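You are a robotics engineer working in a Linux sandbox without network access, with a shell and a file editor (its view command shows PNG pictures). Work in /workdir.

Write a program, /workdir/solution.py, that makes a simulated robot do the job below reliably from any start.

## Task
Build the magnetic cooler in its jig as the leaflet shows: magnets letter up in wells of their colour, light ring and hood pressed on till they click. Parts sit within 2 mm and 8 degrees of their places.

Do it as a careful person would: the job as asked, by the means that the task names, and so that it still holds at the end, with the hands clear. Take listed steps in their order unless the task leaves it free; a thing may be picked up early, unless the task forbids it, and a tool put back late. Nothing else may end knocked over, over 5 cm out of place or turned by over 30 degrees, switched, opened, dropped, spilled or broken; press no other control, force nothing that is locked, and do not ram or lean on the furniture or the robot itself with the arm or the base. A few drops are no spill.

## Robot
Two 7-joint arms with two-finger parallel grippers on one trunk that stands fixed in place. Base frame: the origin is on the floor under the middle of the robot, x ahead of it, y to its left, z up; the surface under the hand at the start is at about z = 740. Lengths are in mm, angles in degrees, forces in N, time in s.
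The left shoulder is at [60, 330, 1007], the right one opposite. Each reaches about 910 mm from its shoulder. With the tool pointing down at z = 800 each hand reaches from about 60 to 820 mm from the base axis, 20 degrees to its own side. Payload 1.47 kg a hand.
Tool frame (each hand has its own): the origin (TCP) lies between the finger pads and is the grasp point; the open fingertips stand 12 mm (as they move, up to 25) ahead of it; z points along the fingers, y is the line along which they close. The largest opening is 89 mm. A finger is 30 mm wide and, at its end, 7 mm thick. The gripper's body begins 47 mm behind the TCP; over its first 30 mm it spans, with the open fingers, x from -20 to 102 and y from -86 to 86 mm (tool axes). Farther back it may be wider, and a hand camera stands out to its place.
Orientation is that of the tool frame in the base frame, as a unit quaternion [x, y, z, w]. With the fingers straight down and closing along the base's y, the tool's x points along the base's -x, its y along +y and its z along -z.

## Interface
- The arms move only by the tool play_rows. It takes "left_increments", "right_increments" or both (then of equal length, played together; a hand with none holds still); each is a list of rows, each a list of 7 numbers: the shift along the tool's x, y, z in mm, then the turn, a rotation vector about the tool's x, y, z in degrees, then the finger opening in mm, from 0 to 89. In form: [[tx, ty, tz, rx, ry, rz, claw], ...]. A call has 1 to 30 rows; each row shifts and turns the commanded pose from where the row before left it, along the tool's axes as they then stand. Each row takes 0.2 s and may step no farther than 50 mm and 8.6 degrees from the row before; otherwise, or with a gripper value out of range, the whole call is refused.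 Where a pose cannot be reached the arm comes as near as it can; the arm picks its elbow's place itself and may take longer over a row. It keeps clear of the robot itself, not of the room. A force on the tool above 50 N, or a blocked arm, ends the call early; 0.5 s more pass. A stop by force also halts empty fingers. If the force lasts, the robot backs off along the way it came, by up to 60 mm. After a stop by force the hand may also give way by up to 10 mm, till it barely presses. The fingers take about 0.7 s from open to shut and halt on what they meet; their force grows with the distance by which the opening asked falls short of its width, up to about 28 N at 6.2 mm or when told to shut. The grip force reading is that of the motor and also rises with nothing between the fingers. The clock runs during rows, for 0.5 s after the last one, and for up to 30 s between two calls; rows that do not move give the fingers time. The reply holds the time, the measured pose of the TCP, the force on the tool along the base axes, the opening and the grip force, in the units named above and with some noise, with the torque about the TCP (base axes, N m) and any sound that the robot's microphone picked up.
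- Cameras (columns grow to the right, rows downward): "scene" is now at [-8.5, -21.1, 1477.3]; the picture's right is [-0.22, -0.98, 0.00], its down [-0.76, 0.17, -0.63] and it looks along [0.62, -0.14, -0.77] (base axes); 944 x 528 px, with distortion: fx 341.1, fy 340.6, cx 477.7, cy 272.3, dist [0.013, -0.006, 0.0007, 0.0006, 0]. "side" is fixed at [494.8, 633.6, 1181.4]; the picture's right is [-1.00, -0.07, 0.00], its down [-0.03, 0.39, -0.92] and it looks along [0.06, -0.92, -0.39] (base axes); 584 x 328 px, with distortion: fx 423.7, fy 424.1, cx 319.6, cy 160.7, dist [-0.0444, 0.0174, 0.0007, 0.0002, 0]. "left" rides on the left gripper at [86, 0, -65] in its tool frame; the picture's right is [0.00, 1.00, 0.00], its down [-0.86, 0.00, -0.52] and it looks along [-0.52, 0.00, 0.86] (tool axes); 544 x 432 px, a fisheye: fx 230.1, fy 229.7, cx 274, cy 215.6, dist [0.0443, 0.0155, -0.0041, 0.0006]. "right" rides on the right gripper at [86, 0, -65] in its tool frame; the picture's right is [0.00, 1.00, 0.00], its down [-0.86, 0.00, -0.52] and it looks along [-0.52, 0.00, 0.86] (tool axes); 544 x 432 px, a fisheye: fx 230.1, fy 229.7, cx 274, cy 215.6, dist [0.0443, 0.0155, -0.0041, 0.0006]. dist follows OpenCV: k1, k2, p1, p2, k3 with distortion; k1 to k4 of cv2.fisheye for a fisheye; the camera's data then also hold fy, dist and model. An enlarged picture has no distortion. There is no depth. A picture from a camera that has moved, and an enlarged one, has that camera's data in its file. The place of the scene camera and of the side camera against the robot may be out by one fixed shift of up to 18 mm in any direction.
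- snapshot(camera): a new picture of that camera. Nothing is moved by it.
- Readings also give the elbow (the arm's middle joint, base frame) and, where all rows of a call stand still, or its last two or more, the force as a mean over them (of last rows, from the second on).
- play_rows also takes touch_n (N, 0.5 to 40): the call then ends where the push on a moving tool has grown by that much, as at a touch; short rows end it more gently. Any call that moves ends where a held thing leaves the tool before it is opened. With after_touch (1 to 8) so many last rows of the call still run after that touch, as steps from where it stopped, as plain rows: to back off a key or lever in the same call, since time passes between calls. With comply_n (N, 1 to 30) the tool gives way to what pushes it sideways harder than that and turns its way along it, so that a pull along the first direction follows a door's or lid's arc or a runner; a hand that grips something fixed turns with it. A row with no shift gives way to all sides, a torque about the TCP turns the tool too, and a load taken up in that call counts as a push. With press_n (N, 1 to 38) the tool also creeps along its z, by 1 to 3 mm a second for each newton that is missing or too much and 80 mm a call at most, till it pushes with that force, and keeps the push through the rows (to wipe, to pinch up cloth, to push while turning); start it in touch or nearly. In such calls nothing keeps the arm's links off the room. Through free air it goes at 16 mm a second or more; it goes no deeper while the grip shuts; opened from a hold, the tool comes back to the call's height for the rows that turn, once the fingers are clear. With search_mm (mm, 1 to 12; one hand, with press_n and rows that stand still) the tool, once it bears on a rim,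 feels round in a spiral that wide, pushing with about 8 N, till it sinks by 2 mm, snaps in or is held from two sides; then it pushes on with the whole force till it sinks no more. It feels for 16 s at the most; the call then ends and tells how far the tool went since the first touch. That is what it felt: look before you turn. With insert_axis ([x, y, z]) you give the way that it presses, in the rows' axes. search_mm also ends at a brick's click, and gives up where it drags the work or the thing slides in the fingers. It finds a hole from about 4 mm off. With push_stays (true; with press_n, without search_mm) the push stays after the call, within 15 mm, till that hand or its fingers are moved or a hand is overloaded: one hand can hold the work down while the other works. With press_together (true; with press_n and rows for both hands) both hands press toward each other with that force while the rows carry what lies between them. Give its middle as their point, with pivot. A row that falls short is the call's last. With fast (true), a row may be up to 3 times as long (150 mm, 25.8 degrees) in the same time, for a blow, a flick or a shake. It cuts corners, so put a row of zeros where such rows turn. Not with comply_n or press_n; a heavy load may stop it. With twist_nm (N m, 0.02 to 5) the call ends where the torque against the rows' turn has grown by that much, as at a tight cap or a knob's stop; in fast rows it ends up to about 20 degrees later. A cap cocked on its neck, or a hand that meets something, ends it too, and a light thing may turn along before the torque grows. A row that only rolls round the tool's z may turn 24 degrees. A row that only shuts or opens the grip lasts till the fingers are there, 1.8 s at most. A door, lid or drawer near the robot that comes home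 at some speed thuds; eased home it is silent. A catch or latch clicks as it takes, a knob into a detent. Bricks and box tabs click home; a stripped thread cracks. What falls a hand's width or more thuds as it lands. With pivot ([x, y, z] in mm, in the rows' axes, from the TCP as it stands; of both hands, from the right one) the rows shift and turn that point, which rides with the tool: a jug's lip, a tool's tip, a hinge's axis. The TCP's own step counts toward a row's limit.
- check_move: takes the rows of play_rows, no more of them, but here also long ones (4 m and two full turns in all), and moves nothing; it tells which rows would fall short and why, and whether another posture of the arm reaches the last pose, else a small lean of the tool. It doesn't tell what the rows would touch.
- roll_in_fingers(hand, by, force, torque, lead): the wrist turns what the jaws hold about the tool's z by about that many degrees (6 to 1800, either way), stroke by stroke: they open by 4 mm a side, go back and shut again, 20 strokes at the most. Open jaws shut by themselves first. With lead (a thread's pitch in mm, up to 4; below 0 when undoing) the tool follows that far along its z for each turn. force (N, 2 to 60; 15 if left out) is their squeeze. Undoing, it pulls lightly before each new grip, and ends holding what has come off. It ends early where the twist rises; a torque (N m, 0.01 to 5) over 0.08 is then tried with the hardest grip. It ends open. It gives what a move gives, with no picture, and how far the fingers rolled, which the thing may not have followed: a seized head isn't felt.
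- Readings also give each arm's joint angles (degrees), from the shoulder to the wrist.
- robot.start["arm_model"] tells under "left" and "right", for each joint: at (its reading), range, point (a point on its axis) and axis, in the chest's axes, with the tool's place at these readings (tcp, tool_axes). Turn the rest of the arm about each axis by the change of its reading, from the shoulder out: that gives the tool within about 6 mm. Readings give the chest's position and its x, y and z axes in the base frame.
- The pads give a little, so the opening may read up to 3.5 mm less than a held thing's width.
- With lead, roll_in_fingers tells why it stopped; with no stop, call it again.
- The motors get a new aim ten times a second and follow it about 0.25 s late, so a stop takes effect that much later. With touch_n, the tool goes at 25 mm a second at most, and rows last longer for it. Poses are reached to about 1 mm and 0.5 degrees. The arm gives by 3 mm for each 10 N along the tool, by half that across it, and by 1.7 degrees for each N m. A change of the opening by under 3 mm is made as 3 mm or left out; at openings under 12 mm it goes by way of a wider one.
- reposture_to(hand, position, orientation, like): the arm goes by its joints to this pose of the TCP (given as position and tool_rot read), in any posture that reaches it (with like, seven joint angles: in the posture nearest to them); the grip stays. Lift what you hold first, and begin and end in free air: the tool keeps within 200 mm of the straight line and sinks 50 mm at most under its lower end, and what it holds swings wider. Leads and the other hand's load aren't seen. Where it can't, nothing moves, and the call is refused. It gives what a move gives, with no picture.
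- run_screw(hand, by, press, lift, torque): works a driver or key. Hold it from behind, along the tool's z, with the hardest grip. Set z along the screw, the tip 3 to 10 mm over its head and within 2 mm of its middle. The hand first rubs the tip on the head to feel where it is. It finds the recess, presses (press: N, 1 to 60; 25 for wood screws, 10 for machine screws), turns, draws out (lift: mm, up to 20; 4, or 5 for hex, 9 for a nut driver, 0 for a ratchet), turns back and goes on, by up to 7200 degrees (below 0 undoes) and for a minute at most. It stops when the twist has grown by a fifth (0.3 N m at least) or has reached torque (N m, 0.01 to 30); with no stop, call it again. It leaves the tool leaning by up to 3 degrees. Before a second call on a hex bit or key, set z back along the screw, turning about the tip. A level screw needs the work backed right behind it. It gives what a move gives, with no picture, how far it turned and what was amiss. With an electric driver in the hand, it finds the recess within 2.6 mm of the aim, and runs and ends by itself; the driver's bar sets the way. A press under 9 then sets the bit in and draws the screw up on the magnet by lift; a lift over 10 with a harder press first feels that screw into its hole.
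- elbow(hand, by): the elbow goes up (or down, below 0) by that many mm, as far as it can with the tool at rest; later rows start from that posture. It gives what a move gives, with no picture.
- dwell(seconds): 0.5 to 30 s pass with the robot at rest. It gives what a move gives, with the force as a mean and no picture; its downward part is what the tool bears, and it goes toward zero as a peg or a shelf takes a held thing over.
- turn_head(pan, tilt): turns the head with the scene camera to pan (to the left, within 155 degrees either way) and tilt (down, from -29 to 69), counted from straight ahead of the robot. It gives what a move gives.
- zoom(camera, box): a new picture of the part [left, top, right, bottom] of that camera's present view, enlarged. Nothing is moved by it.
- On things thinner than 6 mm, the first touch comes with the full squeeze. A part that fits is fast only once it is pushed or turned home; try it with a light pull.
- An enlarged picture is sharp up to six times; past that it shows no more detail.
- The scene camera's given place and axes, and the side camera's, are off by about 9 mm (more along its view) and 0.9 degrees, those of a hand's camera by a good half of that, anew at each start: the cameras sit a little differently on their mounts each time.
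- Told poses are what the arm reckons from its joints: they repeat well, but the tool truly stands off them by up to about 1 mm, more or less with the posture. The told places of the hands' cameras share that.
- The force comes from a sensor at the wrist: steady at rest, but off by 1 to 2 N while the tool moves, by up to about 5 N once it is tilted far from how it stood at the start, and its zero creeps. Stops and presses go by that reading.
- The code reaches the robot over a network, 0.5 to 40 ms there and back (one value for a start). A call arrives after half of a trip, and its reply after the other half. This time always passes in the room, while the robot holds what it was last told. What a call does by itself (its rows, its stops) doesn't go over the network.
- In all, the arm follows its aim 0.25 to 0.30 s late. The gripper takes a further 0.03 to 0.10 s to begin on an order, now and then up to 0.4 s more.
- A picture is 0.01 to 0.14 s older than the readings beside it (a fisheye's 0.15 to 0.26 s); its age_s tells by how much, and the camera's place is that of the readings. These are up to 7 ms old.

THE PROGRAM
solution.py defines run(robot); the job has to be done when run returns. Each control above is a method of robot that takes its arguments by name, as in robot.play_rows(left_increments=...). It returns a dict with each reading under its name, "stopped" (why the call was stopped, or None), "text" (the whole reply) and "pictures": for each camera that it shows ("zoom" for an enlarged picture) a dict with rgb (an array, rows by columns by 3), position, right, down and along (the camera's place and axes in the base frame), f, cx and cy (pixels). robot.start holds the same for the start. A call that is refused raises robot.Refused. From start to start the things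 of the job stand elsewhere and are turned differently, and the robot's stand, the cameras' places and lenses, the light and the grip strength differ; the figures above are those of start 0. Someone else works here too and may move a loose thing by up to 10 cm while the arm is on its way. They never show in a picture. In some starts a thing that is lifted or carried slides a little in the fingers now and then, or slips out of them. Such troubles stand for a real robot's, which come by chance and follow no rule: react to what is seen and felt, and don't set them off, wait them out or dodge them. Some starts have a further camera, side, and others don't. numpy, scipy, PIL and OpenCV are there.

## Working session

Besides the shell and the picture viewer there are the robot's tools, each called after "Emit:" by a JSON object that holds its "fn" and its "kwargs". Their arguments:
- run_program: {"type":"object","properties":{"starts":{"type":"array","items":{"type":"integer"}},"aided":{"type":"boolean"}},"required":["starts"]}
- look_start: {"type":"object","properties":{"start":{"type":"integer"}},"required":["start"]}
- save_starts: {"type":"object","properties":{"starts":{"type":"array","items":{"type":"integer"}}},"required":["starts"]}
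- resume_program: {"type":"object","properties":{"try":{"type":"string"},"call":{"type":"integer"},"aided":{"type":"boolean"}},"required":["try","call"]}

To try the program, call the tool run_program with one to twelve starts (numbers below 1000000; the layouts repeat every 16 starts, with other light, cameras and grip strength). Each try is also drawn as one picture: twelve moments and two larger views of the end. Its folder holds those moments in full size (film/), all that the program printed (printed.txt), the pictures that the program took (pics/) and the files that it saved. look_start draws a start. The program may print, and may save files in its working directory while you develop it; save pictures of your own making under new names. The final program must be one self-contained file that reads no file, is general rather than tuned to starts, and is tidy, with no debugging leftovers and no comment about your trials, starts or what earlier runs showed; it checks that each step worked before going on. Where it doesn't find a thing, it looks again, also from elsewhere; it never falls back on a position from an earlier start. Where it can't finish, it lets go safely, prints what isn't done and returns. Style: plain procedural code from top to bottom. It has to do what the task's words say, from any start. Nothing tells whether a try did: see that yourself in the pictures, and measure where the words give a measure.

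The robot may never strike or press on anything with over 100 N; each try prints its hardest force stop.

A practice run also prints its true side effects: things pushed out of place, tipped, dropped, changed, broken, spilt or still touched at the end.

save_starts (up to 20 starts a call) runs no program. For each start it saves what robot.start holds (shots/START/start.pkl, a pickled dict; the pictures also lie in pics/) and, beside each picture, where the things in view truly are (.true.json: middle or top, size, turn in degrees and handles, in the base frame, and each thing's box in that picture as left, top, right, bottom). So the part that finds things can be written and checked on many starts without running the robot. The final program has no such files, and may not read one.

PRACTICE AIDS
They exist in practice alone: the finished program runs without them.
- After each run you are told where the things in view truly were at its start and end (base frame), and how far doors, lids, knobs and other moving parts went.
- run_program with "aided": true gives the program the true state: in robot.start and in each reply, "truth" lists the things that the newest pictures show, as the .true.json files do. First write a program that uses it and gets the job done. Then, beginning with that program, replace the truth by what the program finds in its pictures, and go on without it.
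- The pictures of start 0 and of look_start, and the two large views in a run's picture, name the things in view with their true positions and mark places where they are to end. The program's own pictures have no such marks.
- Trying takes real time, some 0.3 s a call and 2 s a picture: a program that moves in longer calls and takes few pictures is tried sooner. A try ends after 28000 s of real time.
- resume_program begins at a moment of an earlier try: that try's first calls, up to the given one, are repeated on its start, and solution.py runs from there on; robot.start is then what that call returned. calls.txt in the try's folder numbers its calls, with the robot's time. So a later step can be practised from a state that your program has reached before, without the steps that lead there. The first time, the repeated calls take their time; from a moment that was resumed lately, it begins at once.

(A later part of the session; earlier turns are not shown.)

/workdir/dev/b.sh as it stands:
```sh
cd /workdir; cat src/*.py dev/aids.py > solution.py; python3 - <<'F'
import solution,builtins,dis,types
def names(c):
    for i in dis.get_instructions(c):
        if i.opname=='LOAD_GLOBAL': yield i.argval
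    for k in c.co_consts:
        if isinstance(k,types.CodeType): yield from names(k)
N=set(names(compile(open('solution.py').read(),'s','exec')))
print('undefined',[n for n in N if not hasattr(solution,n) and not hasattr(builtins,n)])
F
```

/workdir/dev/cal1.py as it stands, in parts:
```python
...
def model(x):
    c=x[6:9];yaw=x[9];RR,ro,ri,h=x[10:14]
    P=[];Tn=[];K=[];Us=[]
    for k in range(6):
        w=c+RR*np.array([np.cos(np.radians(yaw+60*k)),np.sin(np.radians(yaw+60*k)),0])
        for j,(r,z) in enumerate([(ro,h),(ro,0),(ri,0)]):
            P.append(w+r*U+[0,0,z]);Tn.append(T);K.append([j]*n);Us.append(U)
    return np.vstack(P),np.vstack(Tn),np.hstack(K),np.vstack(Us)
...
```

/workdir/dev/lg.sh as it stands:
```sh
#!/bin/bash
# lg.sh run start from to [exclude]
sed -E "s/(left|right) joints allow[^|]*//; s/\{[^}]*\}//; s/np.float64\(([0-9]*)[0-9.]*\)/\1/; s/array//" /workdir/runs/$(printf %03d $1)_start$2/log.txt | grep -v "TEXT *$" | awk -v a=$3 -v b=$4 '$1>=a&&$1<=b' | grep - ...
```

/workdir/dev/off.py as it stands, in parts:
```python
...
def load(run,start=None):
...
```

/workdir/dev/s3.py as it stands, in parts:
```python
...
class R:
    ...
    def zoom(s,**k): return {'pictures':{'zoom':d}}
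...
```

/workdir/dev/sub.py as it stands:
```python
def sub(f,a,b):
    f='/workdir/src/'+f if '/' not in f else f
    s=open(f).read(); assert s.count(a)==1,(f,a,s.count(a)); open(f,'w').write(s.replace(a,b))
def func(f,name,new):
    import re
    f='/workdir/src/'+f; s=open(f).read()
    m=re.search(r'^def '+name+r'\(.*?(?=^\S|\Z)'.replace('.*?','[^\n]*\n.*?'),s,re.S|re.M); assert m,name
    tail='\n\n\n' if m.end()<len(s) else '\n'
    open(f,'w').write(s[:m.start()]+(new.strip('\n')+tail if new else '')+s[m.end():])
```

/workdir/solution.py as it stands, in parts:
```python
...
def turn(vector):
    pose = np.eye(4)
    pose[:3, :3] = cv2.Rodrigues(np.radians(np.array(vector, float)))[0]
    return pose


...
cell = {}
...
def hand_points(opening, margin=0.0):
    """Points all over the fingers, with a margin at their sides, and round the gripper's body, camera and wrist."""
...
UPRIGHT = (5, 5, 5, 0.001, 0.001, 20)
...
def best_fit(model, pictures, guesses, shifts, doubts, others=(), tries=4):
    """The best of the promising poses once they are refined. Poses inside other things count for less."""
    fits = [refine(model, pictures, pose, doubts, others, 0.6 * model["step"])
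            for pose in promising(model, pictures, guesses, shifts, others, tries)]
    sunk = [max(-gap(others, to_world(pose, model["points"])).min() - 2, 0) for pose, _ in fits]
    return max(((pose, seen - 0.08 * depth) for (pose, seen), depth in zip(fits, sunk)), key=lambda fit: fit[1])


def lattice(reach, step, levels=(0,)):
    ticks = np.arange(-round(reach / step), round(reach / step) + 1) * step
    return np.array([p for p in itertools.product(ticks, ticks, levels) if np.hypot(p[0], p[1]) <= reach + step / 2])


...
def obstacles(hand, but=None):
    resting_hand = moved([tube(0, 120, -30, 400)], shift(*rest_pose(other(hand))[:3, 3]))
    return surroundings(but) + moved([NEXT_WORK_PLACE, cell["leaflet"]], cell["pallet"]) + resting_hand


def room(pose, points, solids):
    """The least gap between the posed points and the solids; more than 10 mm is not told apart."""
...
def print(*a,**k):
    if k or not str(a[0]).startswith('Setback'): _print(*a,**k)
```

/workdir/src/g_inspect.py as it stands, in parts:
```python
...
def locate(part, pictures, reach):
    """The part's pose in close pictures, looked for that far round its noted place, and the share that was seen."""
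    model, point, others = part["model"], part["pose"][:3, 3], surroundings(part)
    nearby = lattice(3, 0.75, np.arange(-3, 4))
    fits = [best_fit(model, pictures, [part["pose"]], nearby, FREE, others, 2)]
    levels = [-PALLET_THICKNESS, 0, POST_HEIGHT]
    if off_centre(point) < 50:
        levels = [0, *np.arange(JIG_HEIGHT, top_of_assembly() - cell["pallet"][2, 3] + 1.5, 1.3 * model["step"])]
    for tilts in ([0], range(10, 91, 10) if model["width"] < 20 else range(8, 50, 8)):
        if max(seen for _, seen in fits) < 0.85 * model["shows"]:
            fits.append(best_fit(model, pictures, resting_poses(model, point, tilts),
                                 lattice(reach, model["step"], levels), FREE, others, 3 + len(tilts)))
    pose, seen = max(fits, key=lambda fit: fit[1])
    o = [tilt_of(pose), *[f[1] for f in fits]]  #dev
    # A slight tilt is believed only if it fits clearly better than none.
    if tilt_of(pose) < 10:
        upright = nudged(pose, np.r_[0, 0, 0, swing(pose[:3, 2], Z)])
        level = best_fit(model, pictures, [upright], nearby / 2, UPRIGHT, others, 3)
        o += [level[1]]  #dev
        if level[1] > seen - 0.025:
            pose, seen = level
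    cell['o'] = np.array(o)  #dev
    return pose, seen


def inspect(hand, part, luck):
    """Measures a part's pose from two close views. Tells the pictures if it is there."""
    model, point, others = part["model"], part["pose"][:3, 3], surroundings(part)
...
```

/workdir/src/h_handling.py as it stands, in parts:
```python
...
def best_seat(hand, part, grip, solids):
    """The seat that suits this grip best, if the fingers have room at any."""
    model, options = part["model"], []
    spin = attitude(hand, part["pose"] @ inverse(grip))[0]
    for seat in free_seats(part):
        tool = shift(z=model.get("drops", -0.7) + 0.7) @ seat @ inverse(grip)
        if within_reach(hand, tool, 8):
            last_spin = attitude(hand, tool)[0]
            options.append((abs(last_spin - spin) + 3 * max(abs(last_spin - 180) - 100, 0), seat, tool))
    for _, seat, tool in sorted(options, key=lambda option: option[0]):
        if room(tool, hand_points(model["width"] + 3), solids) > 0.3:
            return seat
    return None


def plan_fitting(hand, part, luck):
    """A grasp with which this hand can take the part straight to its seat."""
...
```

Emit:
{"fn": "run_program", "kwargs": {"starts": [64,55,57,78,92,95], "aided": true}}

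```text
start 64: the program ran to its end; ended at 19 s after 14 calls; force stops 0; side effects: none; picture: runs/035_start64/film.png
truly, at the start (base frame, mm): disc magnet middle [718.0, 15.0, 757.0], turned 57.0 degrees; disc magnet middle [571.0, -189.0, 757.0], turned -19.0 degrees; disc magnet middle [663.0, -263.0, 757.0], turned -176.0 degrees; disc magnet middle [568.0, 135.0, 746.0], turned 0.0 degrees; disc magnet middle [682.0, 45.0, 757.0], turned 138.0 degrees; disc magnet middle [526.0, -149.0, 757.0], turned -109.0 degrees; copper block middle [647.0, 138.0, 752.0], turned 143.0 degrees; cooling tile middle [655.0, -50.0, 762.0], turned -90.0 degrees; heat sink middle [680.0, -476.0, 762.0], turned -9.0 degrees; ring fan middle [722.0, -168.0, 756.0], turned 161.0 degrees; light ring middle [466.0, -120.0, 758.0], turned -14.0 degrees; grille hood middle [412.0, -288.0, 763.0], turned 150.0 degrees; cooler pallet middle [585.0, -180.0, 752.0], turned -90.0 degrees; cooler shell middle [625.0, -180.0, 764.0], turned -90.0 degrees; green-sealed box middle [698.0, 285.0, 807.0], turned -90.0 degrees; red-sealed box middle [756.0, 283.0, 807.0], turned -90.0 degrees
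truly, at the end (base frame, mm): disc magnet middle [718.0, 15.0, 757.0], turned 57.0 degrees; disc magnet middle [571.0, -189.0, 757.0], turned -19.0 degrees; disc magnet middle [663.0, -263.0, 757.0], turned -176.0 degrees; disc magnet middle [568.0, 135.0, 746.0], turned 0.0 degrees; disc magnet middle [682.0, 45.0, 757.0], turned 138.0 degrees; disc magnet middle [526.0, -149.0, 757.0], turned -109.0 degrees; copper block middle [647.0, 138.0, 752.0], turned 143.0 degrees; cooling tile middle [655.0, -50.0, 762.0], turned -90.0 degrees; heat sink middle [680.0, -476.0, 762.0], turned -9.0 degrees; ring fan middle [722.0, -168.0, 756.0], turned 161.0 degrees; light ring middle [466.0, -120.0, 758.0], turned -14.0 degrees; grille hood middle [412.0, -288.0, 763.0], turned 150.0 degrees; green-sealed box middle [698.0, 285.0, 807.0], turned -90.0 degrees; export carton back bottom flap middle [696.0, 535.0, 751.0], turned to 0.0 degrees (shut 90.0, open 0.0); export carton right bottom flap middle [700.0, 505.0, 744.0], turned to -0.0 degrees (shut 90.0, open 0.0); red-sealed box middle [756.0, 283.0, 807.0], turned -90.0 degrees
truly, parts that move: export carton back bottom flap turns from 90 (shut) to 0 (open) degrees: 0 at the start, 0 to 0 on the way, 0 at the end; export carton right bottom flap turns from 90 (shut) to 0 (open) degrees: -0 at the start, -0 to -0 on the way, -0 at the end
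the pallet can't be found
[ 583. -180.] 0.3 [ 882. -136.] -97 220
[ 583. -187.] -1.3 [ 882. -147.] -97 220

start 55: the program ran to its end; ended at 18 s after 14 calls; force stops 0; side effects: none; picture: runs/035_start55/film.png
truly, at the start (base frame, mm): disc magnet middle [544.0, 236.0, 757.0], turned 37.0 degrees; disc magnet middle [342.0, 217.0, 757.0], turned 18.0 degrees; disc magnet middle [527.0, 122.0, 757.0], turned 81.0 degrees; disc magnet middle [653.0, 208.0, 745.0], turned -144.0 degrees; disc magnet middle [638.0, -140.0, 757.0], turned -84.0 degrees; disc magnet middle [483.0, -117.0, 757.0], turned 6.0 degrees; copper block middle [425.0, 203.0, 758.0], turned -13.0 degrees; cooling tile middle [555.0, 150.0, 762.0], turned -90.0 degrees; heat sink middle [472.0, -187.0, 762.0], turned -133.0 degrees; ring fan middle [415.0, 44.0, 756.0], turned 1.0 degrees; light ring middle [371.0, -142.0, 758.0], turned 124.0 degrees; grille hood middle [389.0, -263.0, 766.0], turned 103.0 degrees; cooler shell middle [525.0, 20.0, 764.0], turned -90.0 degrees; cooler pallet middle [485.0, 20.0, 752.0], turned -90.0 degrees; cooler leaflet middle [808.0, -24.0, 873.0], turned -90.0 degrees; green-sealed box middle [598.0, 485.0, 807.0], turned -90.0 degrees
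truly, at the end (base frame, mm): disc magnet middle [544.0, 236.0, 757.0], turned 37.0 degrees; disc magnet middle [342.0, 217.0, 757.0], turned 18.0 degrees; disc magnet middle [527.0, 122.0, 757.0], turned 81.0 degrees; disc magnet middle [653.0, 208.0, 745.0], turned -144.0 degrees; disc magnet middle [638.0, -140.0, 757.0], turned -84.0 degrees; disc magnet middle [483.0, -117.0, 757.0], turned 6.0 degrees; copper block middle [425.0, 203.0, 758.0], turned -13.0 degrees; cooling tile middle [555.0, 150.0, 762.0], turned -90.0 degrees; heat sink middle [472.0, -187.0, 762.0], turned -133.0 degrees; ring fan middle [415.0, 44.0, 756.0], turned 1.0 degrees; light ring middle [371.0, -142.0, 758.0], turned 124.0 degrees; grille hood middle [389.0, -263.0, 766.0], turned 103.0 degrees; green-sealed box middle [598.0, 485.0, 807.0], turned -90.0 degrees; red-sealed box middle [656.0, 483.0, 807.0], turned -90.0 degrees; blue-sealed box middle [714.0, 485.0, 807.0], turned -90.0 degrees; ribbed foam stand middle [685.0, 485.0, 757.0], turned -90.0 degrees
[485.  35.] 0.0 [805. -13.] -90 218
[471.  26.] 0.4 [729.   7.] -90 366
[482.  18.] 0.3 [799. -24.] -90 218

start 57: the program ran to its end; ended at 19 s after 14 calls; force stops 0; side effects: none; picture: runs/035_start57/film.png
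truly, at the start (base frame, mm): disc magnet middle [568.0, 317.0, 757.0], turned 142.0 degrees; disc magnet middle [467.0, 7.0, 745.0], turned 10.0 degrees; disc magnet middle [682.0, 301.0, 757.0], turned -16.0 degrees; disc magnet middle [467.0, 143.0, 746.0], turned -90.0 degrees; disc magnet middle [777.0, 44.0, 757.0], turned 111.0 degrees; disc magnet middle [536.0, -145.0, 757.0], turned -27.0 degrees; copper block middle [603.0, 158.0, 759.0], turned 128.0 degrees; cooling tile middle [705.0, 150.0, 762.0], turned -90.0 degrees; heat sink middle [537.0, -303.0, 757.0], turned 37.0 degrees; ring fan middle [586.0, -23.0, 756.0], turned 119.0 degrees; light ring middle [558.0, 93.0, 758.0], turned -99.0 degrees; grille hood middle [710.0, -169.0, 766.0], turned 66.0 degrees; cooler pallet middle [635.0, 20.0, 752.0], turned -90.0 degrees; cooler shell middle [675.0, 20.0, 764.0], turned -90.0 degrees; green-sealed box middle [748.0, 485.0, 807.0], turned -90.0 degrees; red-sealed box middle [806.0, 483.0, 807.0], turned -90.0 degrees
truly, at the end (base frame, mm): disc magnet middle [568.0, 317.0, 757.0], turned 142.0 degrees; disc magnet middle [467.0, 7.0, 745.0], turned 10.0 degrees; disc magnet middle [682.0, 301.0, 757.0], turned -16.0 degrees; disc magnet middle [467.0, 143.0, 746.0], turned -90.0 degrees; disc magnet middle [777.0, 44.0, 757.0], turned 111.0 degrees; disc magnet middle [536.0, -145.0, 757.0], turned -27.0 degrees; copper block middle [603.0, 158.0, 759.0], turned 128.0 degrees; cooling tile middle [705.0, 150.0, 762.0], turned -90.0 degrees; heat sink middle [537.0, -303.0, 757.0], turned 37.0 degrees; ring fan middle [586.0, -23.0, 756.0], turned 119.0 degrees; light ring middle [558.0, 93.0, 758.0], turned -99.0 degrees; grille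 hood middle [710.0, -169.0, 766.0], turned 66.0 degrees; green-sealed box middle [748.0, 485.0, 807.0], turned -90.0 degrees; red-sealed box middle [806.0, 483.0, 807.0], turned -90.0 degrees
[655.  16.] -0.7 [965. -86.] -100 219
[633.  15.] 0.1 [941. -83.] -99 223
[634.  26.] 1.4 [937. -69.] -99 219

start 78: the program ran to its end; ended at 20 s after 14 calls; force stops 0; side effects: none; picture: runs/035_start78/film.png
truly, at the start (base frame, mm): disc magnet middle [298.0, 78.0, 745.0], turned -127.0 degrees; disc magnet middle [613.0, 130.0, 757.0], turned -79.0 degrees; disc magnet middle [340.0, 155.0, 757.0], turned 62.0 degrees; disc magnet middle [382.0, -156.0, 757.0], turned 144.0 degrees; disc magnet middle [359.0, 32.0, 757.0], turned -61.0 degrees; disc magnet middle [370.0, 223.0, 757.0], turned 62.0 degrees; copper block middle [438.0, -60.0, 758.0], turned 164.0 degrees; cooling tile middle [555.0, 50.0, 762.0], turned -90.0 degrees; heat sink middle [599.0, -325.0, 762.0], turned -145.0 degrees; ring fan middle [328.0, -268.0, 756.0], turned -32.0 degrees; light ring middle [501.0, -388.0, 758.0], turned 54.0 degrees; grille hood middle [591.0, -170.0, 766.0], turned -127.0 degrees; cooler shell middle [525.0, -80.0, 764.0], turned -90.0 degrees; cooler pallet middle [485.0, -80.0, 752.0], turned -90.0 degrees; cooler leaflet middle [808.0, -176.0, 873.0], turned -101.0 degrees
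truly, at the end (base frame, mm): disc magnet middle [298.0, 78.0, 745.0], turned -127.0 degrees; disc magnet middle [613.0, 130.0, 757.0], turned -79.0 degrees; disc magnet middle [340.0, 155.0, 757.0], turned 62.0 degrees; disc magnet middle [382.0, -156.0, 757.0], turned 144.0 degrees; disc magnet middle [359.0, 32.0, 757.0], turned -61.0 degrees; disc magnet middle [370.0, 223.0, 757.0], turned 62.0 degrees; copper block middle [438.0, -60.0, 758.0], turned 164.0 degrees; cooling tile middle [555.0, 50.0, 762.0], turned -90.0 degrees; heat sink middle [599.0, -325.0, 762.0], turned -145.0 degrees; ring fan middle [328.0, -268.0, 756.0], turned -32.0 degrees; light ring middle [501.0, -388.0, 758.0], turned 54.0 degrees; grille hood middle [591.0, -170.0, 766.0], turned -127.0 degrees; green-sealed box middle [598.0, 385.0, 807.0], turned -90.0 degrees; red-sealed box middle [656.0, 383.0, 807.0], turned -90.0 degrees; blue-sealed box middle [714.0, 385.0, 807.0], turned -90.0 degrees; export carton right bottom flap middle [600.0, 605.0, 744.0], turned to -0.0 degrees (shut 90.0, open 0.0)
truly, parts that move: export carton right bottom flap turns from 90 (shut) to 0 (open) degrees: -0 at the start, -0 to -0 on the way, -0 at the end
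[480. -75.] 0.8 [ 799. -165.] -100 219
[479. -94.] -0.1 [ 794. -175.] -101 225
[483. -96.] 0.0 [ 797. -184.] -100 223

start 92: the program ran to its end; ended at 20 s after 14 calls; force stops 0; side effects: none; picture: runs/035_start92/film.png
truly, at the start (base frame, mm): disc magnet middle [736.0, 68.0, 757.0], turned -32.0 degrees; disc magnet middle [430.0, 64.0, 757.0], turned 120.0 degrees; disc magnet middle [598.0, 10.0, 757.0], turned -94.0 degrees; disc magnet middle [574.0, -163.0, 757.0], turned -149.0 degrees; disc magnet middle [676.0, 149.0, 757.0], turned -45.0 degrees; disc magnet middle [466.0, 41.0, 757.0], turned 71.0 degrees; copper block middle [605.0, 77.0, 758.0], turned -174.0 degrees; cooling tile middle [655.0, 0.0, 762.0], turned -90.0 degrees; heat sink middle [505.0, -186.0, 762.0], turned 154.0 degrees; ring fan middle [728.0, -146.0, 756.0], turned 9.0 degrees; light ring middle [663.0, -324.0, 758.0], turned 94.0 degrees; grille hood middle [724.0, -53.0, 766.0], turned -179.0 degrees; cooler pallet middle [585.0, -130.0, 752.0], turned -90.0 degrees; cooler shell middle [625.0, -130.0, 764.0], turned -90.0 degrees
truly, at the end (base frame, mm): disc magnet middle [736.0, 68.0, 757.0], turned -32.0 degrees; disc magnet middle [430.0, 64.0, 757.0], turned 120.0 degrees; disc magnet middle [598.0, 10.0, 757.0], turned -94.0 degrees; disc magnet middle [574.0, -163.0, 757.0], turned -149.0 degrees; disc magnet middle [676.0, 149.0, 757.0], turned -45.0 degrees; disc magnet middle [466.0, 41.0, 757.0], turned 71.0 degrees; copper block middle [605.0, 77.0, 758.0], turned -174.0 degrees; cooling tile middle [655.0, 0.0, 762.0], turned -90.0 degrees; heat sink middle [505.0, -186.0, 762.0], turned 154.0 degrees; ring fan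 middle [728.0, -146.0, 756.0], turned 9.0 degrees; light ring middle [663.0, -324.0, 758.0], turned 94.0 degrees; grille hood middle [724.0, -53.0, 766.0], turned -179.0 degrees; green-sealed box middle [698.0, 335.0, 807.0], turned -90.0 degrees; export carton right bottom flap middle [700.0, 555.0, 744.0], turned to -0.0 degrees (shut 90.0, open 0.0); export carton back bottom flap middle [696.0, 585.0, 751.0], turned to 0.0 degrees (shut 90.0, open 0.0); red-sealed box middle [756.0, 333.0, 807.0], turned -90.0 degrees
truly, parts that move: export carton right bottom flap turns from 90 (shut) to 0 (open) degrees: -0 at the start, -0 to -0 on the way, -0 at the end; export carton back bottom flap turns from 90 (shut) to 0 (open) degrees: 0 at the start, 0 to 0 on the way, 0 at the end
[ 602. -117.] -0.4 [936. -85.] -93 218
[ 579. -129.] -0.3 [896. -96.] -92 220
[ 587. -132.] 0.8 [908. -98.] -92 220

start 95: the program ran to its end; ended at 23 s after 14 calls; force stops 0; side effects: none; picture: runs/035_start95/film.png
truly, at the start (base frame, mm): disc magnet middle [409.0, -156.0, 757.0], turned -10.0 degrees; disc magnet middle [640.0, 105.0, 757.0], turned -60.0 degrees; disc magnet middle [589.0, 162.0, 757.0], turned 158.0 degrees; disc magnet middle [601.0, 108.0, 757.0], turned -177.0 degrees; disc magnet middle [430.0, -305.0, 757.0], turned -128.0 degrees; disc magnet middle [598.0, -46.0, 757.0], turned 0.0 degrees; copper block middle [706.0, -133.0, 750.0], turned 27.0 degrees; cooling tile middle [605.0, 0.0, 762.0], turned -90.0 degrees; heat sink middle [368.0, -221.0, 760.0], turned 16.0 degrees; ring fan middle [537.0, 15.0, 757.0], turned -170.0 degrees; light ring middle [431.0, -68.0, 758.0], turned 120.0 degrees; grille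 hood middle [465.0, -231.0, 766.0], turned 76.0 degrees; cooler shell middle [575.0, -130.0, 764.0], turned -90.0 degrees; cooler pallet middle [535.0, -130.0, 752.0], turned -90.0 degrees; green-sealed box middle [648.0, 335.0, 807.0], turned -90.0 degrees; red-sealed box middle [706.0, 333.0, 807.0], turned -90.0 degrees
truly, at the end (base frame, mm): disc magnet middle [409.0, -156.0, 757.0], turned -10.0 degrees; disc magnet middle [640.0, 105.0, 757.0], turned -60.0 degrees; disc magnet middle [589.0, 162.0, 757.0], turned 158.0 degrees; disc magnet middle [601.0, 108.0, 757.0], turned -177.0 degrees; disc magnet middle [430.0, -305.0, 757.0], turned -128.0 degrees; disc magnet middle [598.0, -46.0, 757.0], turned 0.0 degrees; copper block middle [706.0, -133.0, 750.0], turned 27.0 degrees; cooling tile middle [605.0, 0.0, 762.0], turned -90.0 degrees; heat sink middle [368.0, -221.0, 760.0], turned 16.0 degrees; ring fan middle [537.0, 15.0, 757.0], turned -170.0 degrees; light ring middle [431.0, -68.0, 758.0], turned 120.0 degrees; grille hood middle [465.0, -231.0, 766.0], turned 76.0 degrees; green-sealed box middle [648.0, 335.0, 807.0], turned -90.0 degrees; export carton right bottom flap middle [650.0, 555.0, 744.0], turned to -0.0 degrees (shut 90.0, open 0.0); red-sealed box middle [706.0, 333.0, 807.0], turned -90.0 degrees; export carton back bottom flap middle [646.0, 585.0, 751.0], turned to 0.0 degrees (shut 90.0, open 0.0)
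truly, parts that move: export carton right bottom flap turns from 90 (shut) to 0 (open) degrees: -0 at the start, -0 to -0 on the way, -0 at the end; export carton back bottom flap turns from 90 (shut) to 0 (open) degrees: 0 at the start, 0 to 0 on the way, 0 at the end
[ 531. -154.] -0.4 [ 845. -191.] -95 219
[ 537. -129.] 0.2 [ 848. -166.] -96 219
[ 529. -139.] -0.5 [ 839. -168.] -94 221
```

```bash
cd /workdir && bash dev/b.sh; cat runs/031*/log.txt | awk '{printf "%s ",$3}'; rm -f /tmp/a.png; python3 - <<'E'
import cv2,numpy as np,glob
ims=[cv2.resize(cv2.imread(f),(544,432)) for s in (64,55,57) for f in sorted(glob.glob(f'runs/031_start{s}/pics/*zoom.png'))[-2:]]
cv2.imwrite('/tmp/a.png',cv2.resize(np.vstack([np.hstack(ims[::2]),np.hstack(ims[1::2])]),None,fx=.7,fy=.7))
E
```

```text
undefined []cat: 'runs/031*/log.txt': No such file or directory
Traceback (most recent call last):
  File "<stdin>", line 3, in <module>
ValueError: need at least one array to concatenate
```

View /tmp/a.png

```text
The path /tmp/a.png does not exist. Please provide a valid path.
```

```bash
cd /workdir && for s in 54 66 79 55 57 67; do echo == $s; bash dev/lg.sh 30 $s 0 3000 | grep "insert\|AT SEAT\|pressed\|TROUBLE" | grep -v "light ring\|grille\|ring fan" | awk '{$1=int($1)}1' | sed -E 's/ T\[.*//; s/ magnet//; s/(AT SEAT[^[]*\[[^ ]* [^ ]* [^ ]* [^ ]* [^ ]*).*/\1]/; s/(insert[^[]*\[[^ ]* [^ ]* [^ ]*).*/\1]/; s/(pressed [^]]*\]).*/\1/; s/AT SEAT/@/; s/insert/i/' | tr '\n' ';' | cut -c1-1700; echo; done
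```

```text
== 54
137 i red 0 [0.01 0.7 0.51];145 @ red [0.18 0.26 0.34 0.05 0.04];193 i red 0 [0.35 -0.06 -0.07];200 @ red [0.16 0.08 0.95 0.05 0.04];261 i red 0 [-0.28 -0.14 -0.06];268 @ red [-0.29 -0.15 0.65 0.05 0.04];328 i blue 0 [0.28 -0.42 -0.01];336 @ blue [-0.02 -0.25 0.12 0.05 0.04];399 i blue 0 [0.17 -0.05 3.21];429 i blue 0 [0.24 -0.09 3.34];436 @ blue [0.74 0.46 1.43 0.05 0.04];472 pressed [0.81 -0.7 0.05];479 @ blue [0.69 0.36 1.62 0.05 0.04];514 pressed [1.05 -2.43 -0.07];521 @ blue [0.36 0.19 1.02 0.05 0.04];577 i blue 0 [-0.2 -0.11 0.07];585 @ blue [0.52 0.48 0.82 0.05 0.04];640 i copper block 0 [-0.47 0.73 2.96];646 @ copper block [-0.41 0.15 2.25 0.05 -12.9];699 pressed [-1.51 0.5 2.86];706 @ copper block [-0.68 -0.04 1.71 0.53 -2.29];743 pressed [0.12 0.62 0.19];750 @ copper block [0.01 0.27 0.64 0.05 0.04];757 @ red [-0.02 -0.33 0.05 0.05 0.04];810 i cooling tile 0 [0.17 -0.23 0.48];818 @ cooling tile [-0.29 -0.09 -0.12 -0.39 10.74];840 pressed [-0.11 -0.16 -0.16];848 @ cooling tile [-0.14 0.3 0.17 0.05 0.04];942 pressed [-0.48 -0.1 0.88];994 i heat sink 0 [0.76 0.54 1.38];1010 i heat sink 15 [0.54 0.31 1.82];1029 i heat sink 30 [0.19 0.73 1.76];1051 i heat sink 45 [0.6 0.59 1.79];1071 i heat sink 60 [0.44 0.33 1.86];1092 i heat sink 75 [0.05 0.18 -0.51];1100 @ heat sink [0.37 -0.4 -0.43 0.05 0.04];1217 pressed [-0.14 1.06 0.58];

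== 66
135 i red 0 [0.08 0.73 0.07];143 @ red [-0.19 0.27 0.41 -0. -0.08];187 i red 0 [0.68 -0.24 -0.2];194 @ red [-0.36 -0.53 1.03 -0. -0.08];250 i red 0 [0.34 0. 0.02];257 @ red [-0.38 -0.3 0.45 -0. -0.08];317 i blue 0 [0.38 -0.09 0.36];324 @ blue [0.17 -0.45 0.45 -0. -0.08];383 i blue 0 [0.16 -0.44 3.5];409 i blue 0 [0.26 -0.64 3.31];415 @ blue [-0. 0.26 1.04 -0. -0.08];477 i blue 0 [0.03 -0.51 0.32];484 @ blue [0.28 0.08 0.1 -0. -0.08];551 i copper block 0 [0.32 -0.86 3.47];586 i copper block 0 [-0.09 -0.57 3.49];593 @ copper block [-0.45 -0. 2.24 0.46 -12.16];620 pressed [1.54 -2.47 1.08];627 @ copper block [-0.01 0.09 0.31 -0. -0.08];660 i cooling tile 0 [-0.46 -0.32 0.95];668 @ cooling tile [-0.03 -0.06 -0.34 -0.2 6.25];689 pressed [0.54 -0.25 0.12];696 @ cooling tile [-0.1 -0. 0.1 1.26 0.47];768 pressed [0.3 -0.63 1.03];817 i heat sink 0 [-0.13 0.05 1.94];835 i heat sink 15 [-0. 0.24 -0.17];842 @ heat sink [0.93 -0.74 -1.09 -0.01 -0.08];988 pressed [0.05 0.06 -0.43];

== 79
139 i red 0 [1.14 0.01 0.2];147 @ red [0.46 0.09 0.21 0.07 0.02];193 i red 0 [-0.16 -0.82 0.09];200 @ red [0.1 -0.02 0.39 0.16 0.06];253 TROUBLE the red has slid in the fingers;311 i red 0 [0.14 -0.04 -1.03];320 @ red [0.2 0.31 0.3 0.07 0.02];375 i blue 0 [0.37 0.1 3.18];409 i blue 0 [-0.39 0.46 3.17];416 @ blue [-0.23 -0.28 0.01 0.07 0.02];473 i blue 0 [-0.16 0.41 0.01];481 @ blue [-0.02 -0.47 0.05 0.07 0.03];523 TROUBLE the blue has slid in the fingers;554 TROUBLE the blue has slid in the fingers;617 i blue 0 [0.2 0.15 0.35];633 @ blue [-0.34 0.23 0.16 0.07 0.03];754 i copper block 0 [-0.2 0.02 3.51];777 i copper block 0 [-0.27 0.04 3.51];784 @ copper block [-0.04 -0.19 0.01 0.07 0.03];816 i cooling tile 0 [0.63 0.18 0.73];823 @ cooling tile [0.29 -0.45 -0.68 -0.66 -1.57];832 @ red [0.06 -0.23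 0.77 0.07 0.02];858 @ blue [0.33 -0.23 0.18 0.07 0.02];986 pressed [-0.23 0.3 0.8 ];1050 i heat sink 0 [0.14 0.88 1.31];1065 i heat sink 15 [0.33 -0.04 1.43];1082 i heat sink 30 [-0.01 0.55 1.41];1101 i heat sink 45 [0.24 0.4 1.46];1117 i heat sink 60 [0.4 0.63 1.23];1139 i heat sink 75 [0.56 0.47 -0.54];1146 @ heat sink [0.68 0.05 -0.64 0.07 0.03];1266 pressed [0.19 0.18 0.49];

== 55
130 i red 0 [0.24 -0.55 -0.14];138 @ red [-0.25 -0.3 0.58 0.01 0.04];200 i red 0 [0.4 -0.39 -0.38];207 @ red [-0.03 0.19 1. 0.01 0.04];269 i red 0 [-0.05 -0.13 -0.55];278 @ red [-0.31 -0.2 0.72 0.01 0.04];333 i blue 0 [0.15 0.32 0.55];340 @ blue [0.19 0.49 0.25 0.01 0.04];403 i blue 0 [-0.39 0.49 3.65];437 i blue 0 [0.28 -0.27 3.47];445 @ blue [0.72 -0.55 1.29 -0.54 -0.59];498 i blue 0 [-0.3 0.26 0.];506 @ blue [-0.09 0.2 0.4 1.11 1.52];561 i copper block 0 [-0.72 0.38 2.78];567 @ copper block [-0.4 0.07 2.37 -0.18 -12.64];595 pressed [2.03 -1.91 0.52];602 @ copper block [-0.06 0.09 0.43 0.01 0.04];644 i cooling tile 0 [0.13 0.5 1.08];650 @ cooling tile [-0.16 0. -0.23 -0.1 0.51];718 pressed [-0.11 0.16 1.05];764 i heat sink 0 [0.45 0.04 1.58];781 i heat sink 15 [0.16 0.23 1.52];800 i heat sink 30 [0.4 0.56 1.66];822 i heat sink 45 [1.08 0.2 1.74];841 i heat sink 60 [-0.07 0.18 -0.17];848 @ heat sink [0.55 -0.31 -0.43 0.01 0.04];973 pressed [-0.55 0.31 -0.23];

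== 57
168 i red 0 [0.38 0.09 -0.52];176 @ red [0.04 -0.5 0.65 0.03 -0.07];232 i red 0 [-0.3 -0.16 -0.27];240 @ red [0.25 0.42 0.39 0.46 -0.09];299 i red 0 [-0.12 0.09 0.07];307 @ red [0.23 0.33 0.4 0.03 -0.07];326 @ red [-0.05 -0.37 0.11 -0.2 1.08];391 i blue 0 [0.17 -0.83 3.72];424 i blue 0 [-0.79 -0.14 3.33];431 @ blue [0.28 0.44 0.97 0.03 -0.07];482 i blue 0 [-0.03 0.09 -0.74];490 @ blue [0.31 0.52 0.81 0.03 -0.07];588 i blue 0 [0.67 -0.28 -0.39];596 @ blue [0.32 -0.33 0.58 0.03 -0.07];658 i copper block 0 [-0.52 0.77 2.48];665 @ copper block [-0.04 -0.16 0.78 0.03 -0.07];699 i cooling tile 0 [-0.44 -0.49 0.71];707 @ cooling tile [-0.04 0.06 -0.13 0.03 -0.07];775 pressed [-0.35 0.31 1.71];832 i heat sink 0 [0.45 0.74 0.91];851 i heat sink 15 [-0.19 0.33 1.75];869 i heat sink 30 [-0.01 0.07 1.58];887 i heat sink 45 [0.4 0.67 1.1];906 i heat sink 60 [0.8 0.6 1.36];929 i heat sink 75 [0.76 0.19 -0.52];942 @ heat sink [0.59 -0.33 -0.6 0.02 -0.07];1093 pressed [0.59 0.35 0.01];

== 67
151 i red 0 [0.03 1.3 -0.07];159 @ red [0.17 0.47 0.89 0.02 -0.03];209 i red 0 [0.2 -0.35 -0.22];217 @ red [0.08 0.22 0.88 0.02 -0.03];288 i red 0 [0.03 0.36 -0.21];301 @ red [-0.29 -0.31 0.04 0.02 -0.03];364 i blue 0 [-0.53 -0.04 2.59];395 i blue 0 [-0.27 0.32 3.24];403 @ blue [0.36 -0.19 0.39 0.02 -0.03];468 i blue 0 [-0.15 0.59 -0.33];480 @ blue [-0.47 -0.22 0.48 0.02 -0.03];511 TROUBLE the blue is no longer there;537 TROUBLE the blue wasn't where it was last seen;597 i blue 0 [0.3 0.1 0.1];605 @ blue [-0.04 0.11 0.62 0.02 -0.03];679 i copper block 0 [0.13 -0.56 4.86];716 i copper block 0 [0.6 -0.08 4.64];723 @ copper block [-0.16 -0.08 2.09 -14.48 -0.95];756 pressed [1.1 -0.63 -0.04];763 @ copper block [-0.06 -0.09 0.41 0.02 -0.03];798 i cooling tile 0 [-0.25 0.4 0.78];806 @ cooling tile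 [-0.16 -0.5 -0.27 -0.41 -0.87];875 pressed [-0.39 0.9 0.56];930 i heat sink 0 [0.18 0.14 1.14];952 i heat sink 15 [0.12 -0.05 -0.74];959 @ heat sink [0.6 0.19 -0.45 0.02 -0.03];1084 pressed [-0.23 -0.16 -0.31];
```

```bash
cd /workdir && bash dev/lg.sh 30 66 326 480 "steady\|fitted\|marked\|colour" | cut -c1-140 | awk '!/bear/ || ($1>372 && $1<384)'; for s in 54 79 55 57 67 72 76 78; do bash dev/lg.sh 30 $s 0 3000 | grep "pick.*blue\|insert blue" | sed -E 's/.*pick ([a-z]*) .*\] (\[[^]]*\]) \(([0-9]*).*/\1 \2 \3/; s/.*insert blue magnet 0 \[([^ ]* [^ ]* [^ ]*).*T\[([^]]*)\].*/-> \1 T \2;/' | tr '\n' ' '; echo; done
```

```text
 343.8 inspect left blue magnet [0.4 0.81 0.82] [584.06 215.32 756.59] 0.0 T[585.0, 215.0, 757.0] T0 Y63.0 [752.0, 762.0]
 345.7 pick left blue magnet 0.76 [-0.12 -0.32 -0. -0.01 0.01 0. ] [12.5 0. 24.92] (85, ([0.03, 0.02, -0. ]))
 349.9 closed 11.6 18.4 [-0.1 0.2 -0.1]
 361.0 held 0.68 [-1.8 -0.11 -0.1 0.06 -0.59 0. ] 11.6
 361.0 assembly 0.55 [-0.05 -0.52 0.38 0.06]
 372.1 bear [531.2 -45. 796.9] [-0.5 0. 2.1] 11.6
 373.0 bear [531.1 -45.1 796.8] [-0.4 -0.2 2.8] 11.6
 382.6 bear [531. -45.3 796.6] [0.2 0.2 3.4] 11.6
 383.6 bear [531.1 -45.3 796.6] [-0.3 0.1 4.9] 11.6
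 383.6 feel_in [3.7 3.6 3.6 3.6 3.7 3.5 3.5 3.5 3.5] False 3.5 [-0.3 0.1 4.9] 11.6
 383.6 insert blue magnet 0 [0.16 -0.44 3.5 0.2 0. -0.04] T[542.0, -39.0, 772.0] T0 Y-161.0 [767.0, 777.0]
 391.3 held 0.7 [0.07 0.01 -0.04 0. 0.21 -0. ] 11.6
 391.3 assembly 0.55 [-0.44 -0.38 0.27 -0.46]
 409.3 feel_in [3.61 3.51 3.51 3.51 3.41 3.31 3.31 3.31 3.31] False 3.31 [-1.3 0.8 4.4] 11.9
 409.3 insert blue magnet 0 [0.26 -0.64 3.31 -0.14 0.17 -0.06] T[542.0, -40.0, 772.0] T0 Y-162.0 [767.0, 777.0]
 415.9 inspect left blue magnet [0.48 0.6 0.6 0.6 0.6 ] [539.78 -38.85 768.98] 0.0 T[541.0, -40.0, 769.0] T0 Y-161.0 [764.0, 774.0]
 415.9 assembly 0.53 [-0.8 -0.45 -0.17 -0.05]
 415.9 AT SEAT blue magnet [-0. 0.26 1.04 -0. -0.08 0.2 ] 0
 435.3 inspect left blue magnet [0.17 0.8 0.79] [473.78 267.33 756.68] 0.0 T[475.0, 267.0, 757.0] T0 Y-163.0 [752.0, 762.0]
 442.2 pick left blue magnet 0.76 [-0.03 -0.12 0.01 -0. 0.02 -0. ] [12.5 0. 24.92] (219, ([0., 0., -0.]))
 450.9 closed 11.6 16.3 [0. 0. 0.]
 460.2 held 0.7 [-0.49 -0.08 -0.1 -0.25 0.04 -0. ] 11.6
 460.2 assembly 0.52 [-0.53 -0.29 -0.19 -0.05]
 477.6 feel_in [0.32 0.32] True 0.32 [0.7 0.2 3.9] 11.6
 477.6 insert blue magnet 0 [0.03 -0.51 0.32 -0.32 -0.25 0.07] T[508.0, -40.0, 769.0] T1 Y-162.0 [764.0, 774.0]
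left [12.5 0. 24.92] 68 -> 0.28 -0.42 -0.01 T 526.0, -12.0, 769.0; left [12.5 0. 24.92] 98 -> 0.17 -0.05 3.21 T 543.0, -40.0, 772.0; -> 0.24 -0.09 3.34 T 543.0, -40.0, 772.0; left [12.5 0. 24.92] 337 -> -0.2 -0.11 0.07 T 509.0, -39.0, 769.0; 
right [12.5 0. 24.92] 228 -> 0.37 0.1 3.18 T 593.0, -140.0, 772.0; -> -0.39 0.46 3.17 T 592.0, -140.0, 772.0; right [12.5 0. 24.92] 202 -> -0.16 0.41 0.01 T 559.0, -141.0, 769.0; left [12.5 0. 24.92] 95 left [12.5 -0. 24.92] 145 right [12.5 -0. 24.92] 293 -> 0.2 0.15 0.35 T 574.0, -111.0, 769.0; 
left [12.5 0. 24.92] 76 -> 0.15 0.32 0.55 T 525.0, 38.0, 769.0; left [-12.5 0. 24.92] 191 -> -0.39 0.49 3.65 T 509.0, 10.0, 773.0; -> 0.28 -0.27 3.47 T 510.0, 9.0, 772.0; left [-12.5 0. 24.92] 187 -> -0.3 0.26 0. T 542.0, 10.0, 769.0; 
left [12.5 0. 24.92] 219 -> 0.17 -0.83 3.72 T 676.0, 39.0, 773.0; -> -0.79 -0.14 3.33 T 675.0, 39.0, 773.0; left [12.5 0. 24.92] 255 -> -0.03 0.09 -0.74 T 659.0, 12.0, 769.0; left [-12. -0. 19.62] 25 left [-12.5 0. 24.92] 131 -> 0.67 -0.28 -0.39 T 693.0, 10.0, 769.0; 
right [12.5 0. 24.92] 254 -> -0.53 -0.04 2.59 T 591.0, -140.0, 772.0; -> -0.27 0.32 3.24 T 591.0, -141.0, 772.0; left [12.5 0. 24.92] 95 -> -0.15 0.59 -0.33 T 575.0, -112.0, 769.0; left [12.5 0. 24.92] 34 left [12.5 -0. 24.92] 83 -> 0.3 0.1 0.1 T 559.0, -140.0, 769.0; 
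right [12.5 -0. 24.92] 271 -> -0.55 -0.08 3.92 T 592.0, -139.0, 773.0; -> 0.53 0.26 4.08 T 593.0, -139.0, 773.0; right [12.5 0. 24.92] 195 -> 0.06 -0.05 0.06 T 560.0, -139.0, 769.0; right [12.5 0. 24.92] 187 -> 0.44 0.17 0.19 T 576.0, -110.0, 769.0; 
right [12.5 -0. 24.92] 209 -> 0.04 0.48 2.94 T 643.0, -139.0, 772.0; -> -0.04 -0.17 2.95 T 643.0, -139.0, 772.0; right [12.5 0. 24.92] 199 -> 0.18 0.29 -0.25 T 610.0, -139.0, 769.0; right [12.5 0. 24.92] 195 -> 0.41 0.18 0.69 T 626.0, -110.0, 769.0; 
right [12.5 -0. 24.92] 332 -> -0.86 -0.55 3.01 T 525.0, -60.0, 772.0; -> -0.47 -0.93 4.1 T 526.0, -60.0, 773.0; left [12.5 0. 24.92] 78 -> -0.37 -0.57 3.24 T 542.0, -89.0, 772.0; -> 0.03 -0.56 3.32 T 543.0, -89.0, 772.0; right [12.5 -0. 24.92] 270 -> -0.04 0.53 -0.17 T 510.0, -89.0, 769.0; 
```

```bash
cd /workdir/dev && PYTHONPATH=. python3 - <<'E'
from sub import *
sub('h_handling.py','''        if room(tool, hand_points(model["width"] + 3), solids) > 0.3:
''','''        if all(room(tool, hand_points(model["width"] + slack), solids) > 0.3 for slack in (3, -2)):
''')
sub('g_inspect.py','''        o += [level[1]]  #dev
        if level[1] > seen - 0.025:
            pose, seen = level
''','''        o += [level[1]]  #dev
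        if level[1] > seen - 0.025:
            pose, seen = level
    # Spokes and fins count for little in an outline, so the turn is searched for by itself too.
    if 0 < model["looks"] < 90:
        turned = [pose @ turn(yaw * Z) for yaw in range(0, model["looks"], 2)]
        pose, seen = max((pose, seen), best_fit(model, pictures, turned, lattice(0, 1), UPRIGHT, others, 2), key=lambda fit: fit[1])
        o += [seen]  #dev
''')
E
cd .. && bash dev/b.sh; python3 - <<'E'
import pickle,glob,numpy as np,sys
import solution as S
# which seats remain available after the change
for s in (54,55,57,66,67,72,76,78,79):
    o=[]
    for f in sorted(glob.glob(f'runs/030_start{s}/c*_insert*.pkl')):
        c,m,t=pickle.load(open(f,'rb'));S.cell.clear();S.cell.update(c);S.cell['reply']=dict(time=t)
        p=c['held'];h=c['working']
        a=S.best_seat(h,p,p['grip'],S.obstacles(h,p)) is not None
        S.cell['held']=None
        b=S.plan_fitting(h,p,0) is not None
        o.append(p['name'][:3]+p['name'].split()[-1][0]+':'+'-+'[a]+'-+'[b])
    print(s,*o)
E
```

```text
undefined []
54 redm:++ redm:++ redm:++ blum:++ blum:++ blum:++ copb:++ coot:++ ligr:++ heas:++ rinf:++ grih:++
55 redm:++ redm:++ redm:++ blum:++ blum:++ blum:-+ copb:++ coot:++ ligr:++ heas:++ rinf:++ grih:++
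57 redm:++ redm:++ redm:++ blum:++ blum:++ blum:++ copb:++ coot:++ ligr:++ heas:++ rinf:++ grih:++
66 redm:++ redm:++ redm:++ blum:++ blum:++ blum:++ copb:++ coot:++ ligr:++ heas:++ rinf:++ grih:++
67 redm:++ redm:++ redm:++ blum:++ blum:++ blum:++ copb:++ coot:++ ligr:++ heas:++ rinf:++ grih:++
72 redm:++ redm:++ redm:++ blum:++ blum:++ blum:++ copb:++ coot:++ ligr:++ heas:++ rinf:++ grih:++
76 redm:++ redm:-+ redm:++ redm:++ redm:++ blum:++ blum:++ blum:++ copb:++ coot:++ ligr:++ ligr:++ ligr:++ heas:++ rinf:++ grih:++
78 redm:++ redm:++ redm:++ blum:++ blum:++ blum:++ copb:-+ coot:++ ligr:++ heas:++ rinf:++ grih:++
79 redm:++ redm:++ redm:++ redm:++ blum:++ blum:++ blum:++ blum:++ blum:++ copb:++ coot:++ ligr:++ heas:++ rinf:++ grih:++
```

```bash
cd /workdir && cat > dev/final.sh <<'E'
cd /workdir; cat src/*.py | grep -v '#dev$' > solution.py; python3 - <<'F'
import solution,builtins,dis,types,ast,re
def names(c):
    for i in dis.get_instructions(c):
        if i.opname=='LOAD_GLOBAL': yield i.argval
    for k in c.co_consts:
        if isinstance(k,types.CodeType): yield from names(k)
src=open('solution.py').read()
N=set(names(compile(src,'s','exec')))
print('undefined',[n for n in N if not hasattr(solution,n) and not hasattr(builtins,n)])
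print('unused globals',[n for n in vars(solution) if not n.startswith('__') and len(re.findall(r'\b'+n+r'\b',src))<2])
for f in ast.walk(ast.parse(src)):
    if isinstance(f,ast.FunctionDef):
        ns=[n for n in ast.walk(f) if isinstance(n,ast.Name)]
        st={n.id for n in ns if isinstance(n.ctx,ast.Store)}|{a.arg for a in f.args.args}
        u=st-{n.id for n in ns if isinstance(n.ctx,ast.Load)}-{'_'}
        if u: print('unused',f.name,u)
L=src.split('\n');print(len(L),'lines; long:',sum(len(l)>120 for l in L))
F
E
bash dev/final.sh; for f in src/*.py; do awk -v f=${f:4:1} 'length>120 && !/#dev$/ {print f":"FNR":"$0}' $f; done
```

```text
undefined []
unused globals []
1588 lines; long: 44
b:12:PALLET = body([box((-160, 160), (-310, 310), (-PALLET_THICKNESS, -0.1)), box((-158, 158), (-308, 308), (-1, 0))], 0, 8.0)
b:21:              *[tube(6.3, 7.6, 0, 3.5, well) for well in WELLS], *[tube(6.8, 7.6, 3.5, 4, well) for well in WELLS]], 0, 1.5,
b:22:             circles=[(29.95, 0)] + [(*circle, well) for well in WELLS for circle in ((7.62, 4), (6.3, 3.5), (7.62, 0), (6.3, 0))],
b:32:# feels: how far to feel round for its seat.  pressed: the fingertips' opening and level as they press it till it clicks.
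b:47:        step=1.0, shows=0.85, looks=90, width=15, band=2, holds=[(0, 0.6)], seat=10, rim=1.5, caught=1.15, drops=0.9, feels=[0.8]),
b:51:        step=1.6, shows=0.63, looks=0, width=60, band=4, holds=[(0, 2.2)], seat=-0.5, rim=4.5, caught=2.9, feels=[1.5], pressed=(56, 8)),
b:56:        step=1.6, shows=0.68, looks=15, keyed=90, width=44, band=7.5, holds=[(0, 3.0)], seat=11.5, rim=2.5, caught=0.8, feels=[0.9, 1.5]),
b:60:        step=1.6, shows=0.9, hue=283, looks=0, width=44, band=4, holds=[(0, 1.5)], seat=25, rim=7.5, caught=3, feels=[1.2, 2.2]),
b:65:        step=1.6, shows=0.76, looks=60, width=60, band=14, holds=[(0, 9.0)], seat=8.7, rim=4, caught=2.7, feels=[1.5], pressed=(18, 28)),
c:41:    finger = np.concatenate([grid(np.linspace(-side, side, 11), np.linspace(inner, back, 3), tip - np.array([0, 3, 6, 10])),
c:170:    rows, poses = rows_through(hand, [nudged(cell["aim"][hand], np.r_[change, 0, 0, 0])], max(0.7, length(change) / 15), 1.5)
c:178:    """Pushes down step by step, giving way sideways, up to the force or the level. A click or a lost hold ends it too."""
d:12:NOMINAL_MOUNT = camera_pose(dict(position=(86, 0, -65), right=Y, down=(-0.8557, 0, -0.5174), along=(-0.5174, 0, 0.8557)))
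d:19:    return dict(rgb=rgb, slopes=slopes, grain=max(np.median(np.hypot(length(slopes[0]), length(slopes[1]))[::3, ::3]), 0.3))
d:24:    picture = dict(edges_in(np.asarray(data["rgb"], np.float32)), f=data["f"], middle=np.array([data["cx"], data["cy"]]),
d:92:    return offsets, np.clip(peak / picture["grain"] / 2.5 - 0.5, 0, 1) * np.sqrt(peak / (peak.max(1, keepdims=True) + 1e-6))
d:157:    return (cv2.GaussianBlur(field.real, (0, 0), blur) + 1j * cv2.GaussianBlur(field.imag, (0, 0), blur)).astype(np.complex64)
d:169:            some = np.linspace(0, len(points) - 1, min(len(points), 100 if len(guesses) * len(shifts) > 500 else 400)).astype(int)
e:101:    for more_spin, lean, more_height in sorted(options, key=lambda option: abs(option[0]) + 3 * option[1] + 2 * option[2]):
f:95:        band = (np.abs(offsets) >= inner) & (np.abs(offsets) <= outer) & (np.angle(offsets, deg=True) % 360 // 45 == sector)
f:110:    colour = {name: tinge(soft(view, 2)[::2, ::2], model["hue"]).clip(0, 0.5) for name, model in PARTS.items() if "hue" in model}
f:165:            top = cell["pallet"][2, 3] - beside * PALLET_THICKNESS + (off_centre(point) < 50) * JIG_HEIGHT + model["height"]
g:45:    cell["redness"] += np.median(tinge(colours, PARTS["red magnet"]["hue"]) - tinge(colours, PARTS["blue magnet"]["hue"]), 1)
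g:49:    """Finds out how the hand's camera sits, from views all round the shell and a touch on the jig. Tells the shell's place."""
g:53:        picture = look_at(hand, shell[:3, 3], 36 if sightings else 55, spin if hand == "right" else 360 - spin, back, height)
g:70:    """Notes where the pictures put the assembly, which has some play in the jig. Tells how much too high they put it."""
g:118:    if facing(pose, picture) > 66 or hidden([*others, *picture["fingers"]], points, picture["pose"][:3, 3]).mean() > 0.03:
g:145:    colours = [sample(picture["rgb"], project(picture, to_world(pose, 0.8 * model["points"]))[None]) for picture in pictures]
g:174:        pose, seen = max((pose, seen), best_fit(model, pictures, turned, lattice(0, 1), UPRIGHT, others, 2), key=lambda fit: fit[1])
g:210:            leaning = [nudged(seat, np.r_[0.6 * heading(way - 90) + 1.2 * Z, 14 * heading(way)]) for way in range(0, 360, 45)]
h:30:            and all(room(tool @ shift(z=-back), hand_points(width + 2 * slack, margin), solids) > 0.2 for back in (0, 8, 20)))
h:122:        feet, tips = ((attitudes[:, 2, :3] @ points.T).min(1) for points in (to_world(grip, model["points"]), hand_points(width)))
h:125:        costs = np.where(tilts < 36, tilts, np.where(tilts < 122, 150 + abs(tilts - 90), 500 - tilts)) + 12 * falls + abs(pitches) / 4
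h:130:    clear = (option for option in sorted(options, key=lambda option: option[0]) if grasp_is_clear(hand, part, *option[1:4], solids))
h:213:    """Lowers the hand to about that level. On a rim it feels round, first that way, till it sinks. Tells whether it did."""
h:276:             for offset, each in sorted(options, key=lambda option: 50 * length(option[0]) + abs(wrapped(option[1] - spin))))
i:23:    aside, high, tilt, twist = length(error[:2]), error[2], tilt_of(part["pose"]), abs(error[5]) * (model["looks"] == 90)
i:27:        home = near and (high < 0.6 + 0.4 * part["presses"] if cell["clicks"] else high < 0.5 and cell["full presses"] > 2)
i:30:        home = aside < 1.8 + 0.2 * luck and high < min(model["rim"] / 2, 1.3) + 0.2 * luck and tilt < 3 + luck and twist < 5
i:43:    part = min((part for part in parts_named(name) if not part["fitted"]), key=lambda part: off_centre(part["pose"][:3, 3]))
i:90:    cell.update(robot=robot, reply=start, lens=start["pictures"], dice=np.random.default_rng(0), working=None, held=None,
i:92:                mount=dict.fromkeys(HANDS, NOMINAL_MOUNT), bias=dict.fromkeys(HANDS, np.zeros(3)), claw=dict.fromkeys(HANDS, WIDE))
i:95:    cell["shoulder"] = {hand: start["chest position"] + np.array(start["arm_model"][hand]["point"][0]) @ start["chest axes"]
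i:120:    missing = {name: model.get("count", 1) - sum(part["fitted"] for part in parts_named(name)) for name, model in PARTS.items()}
```

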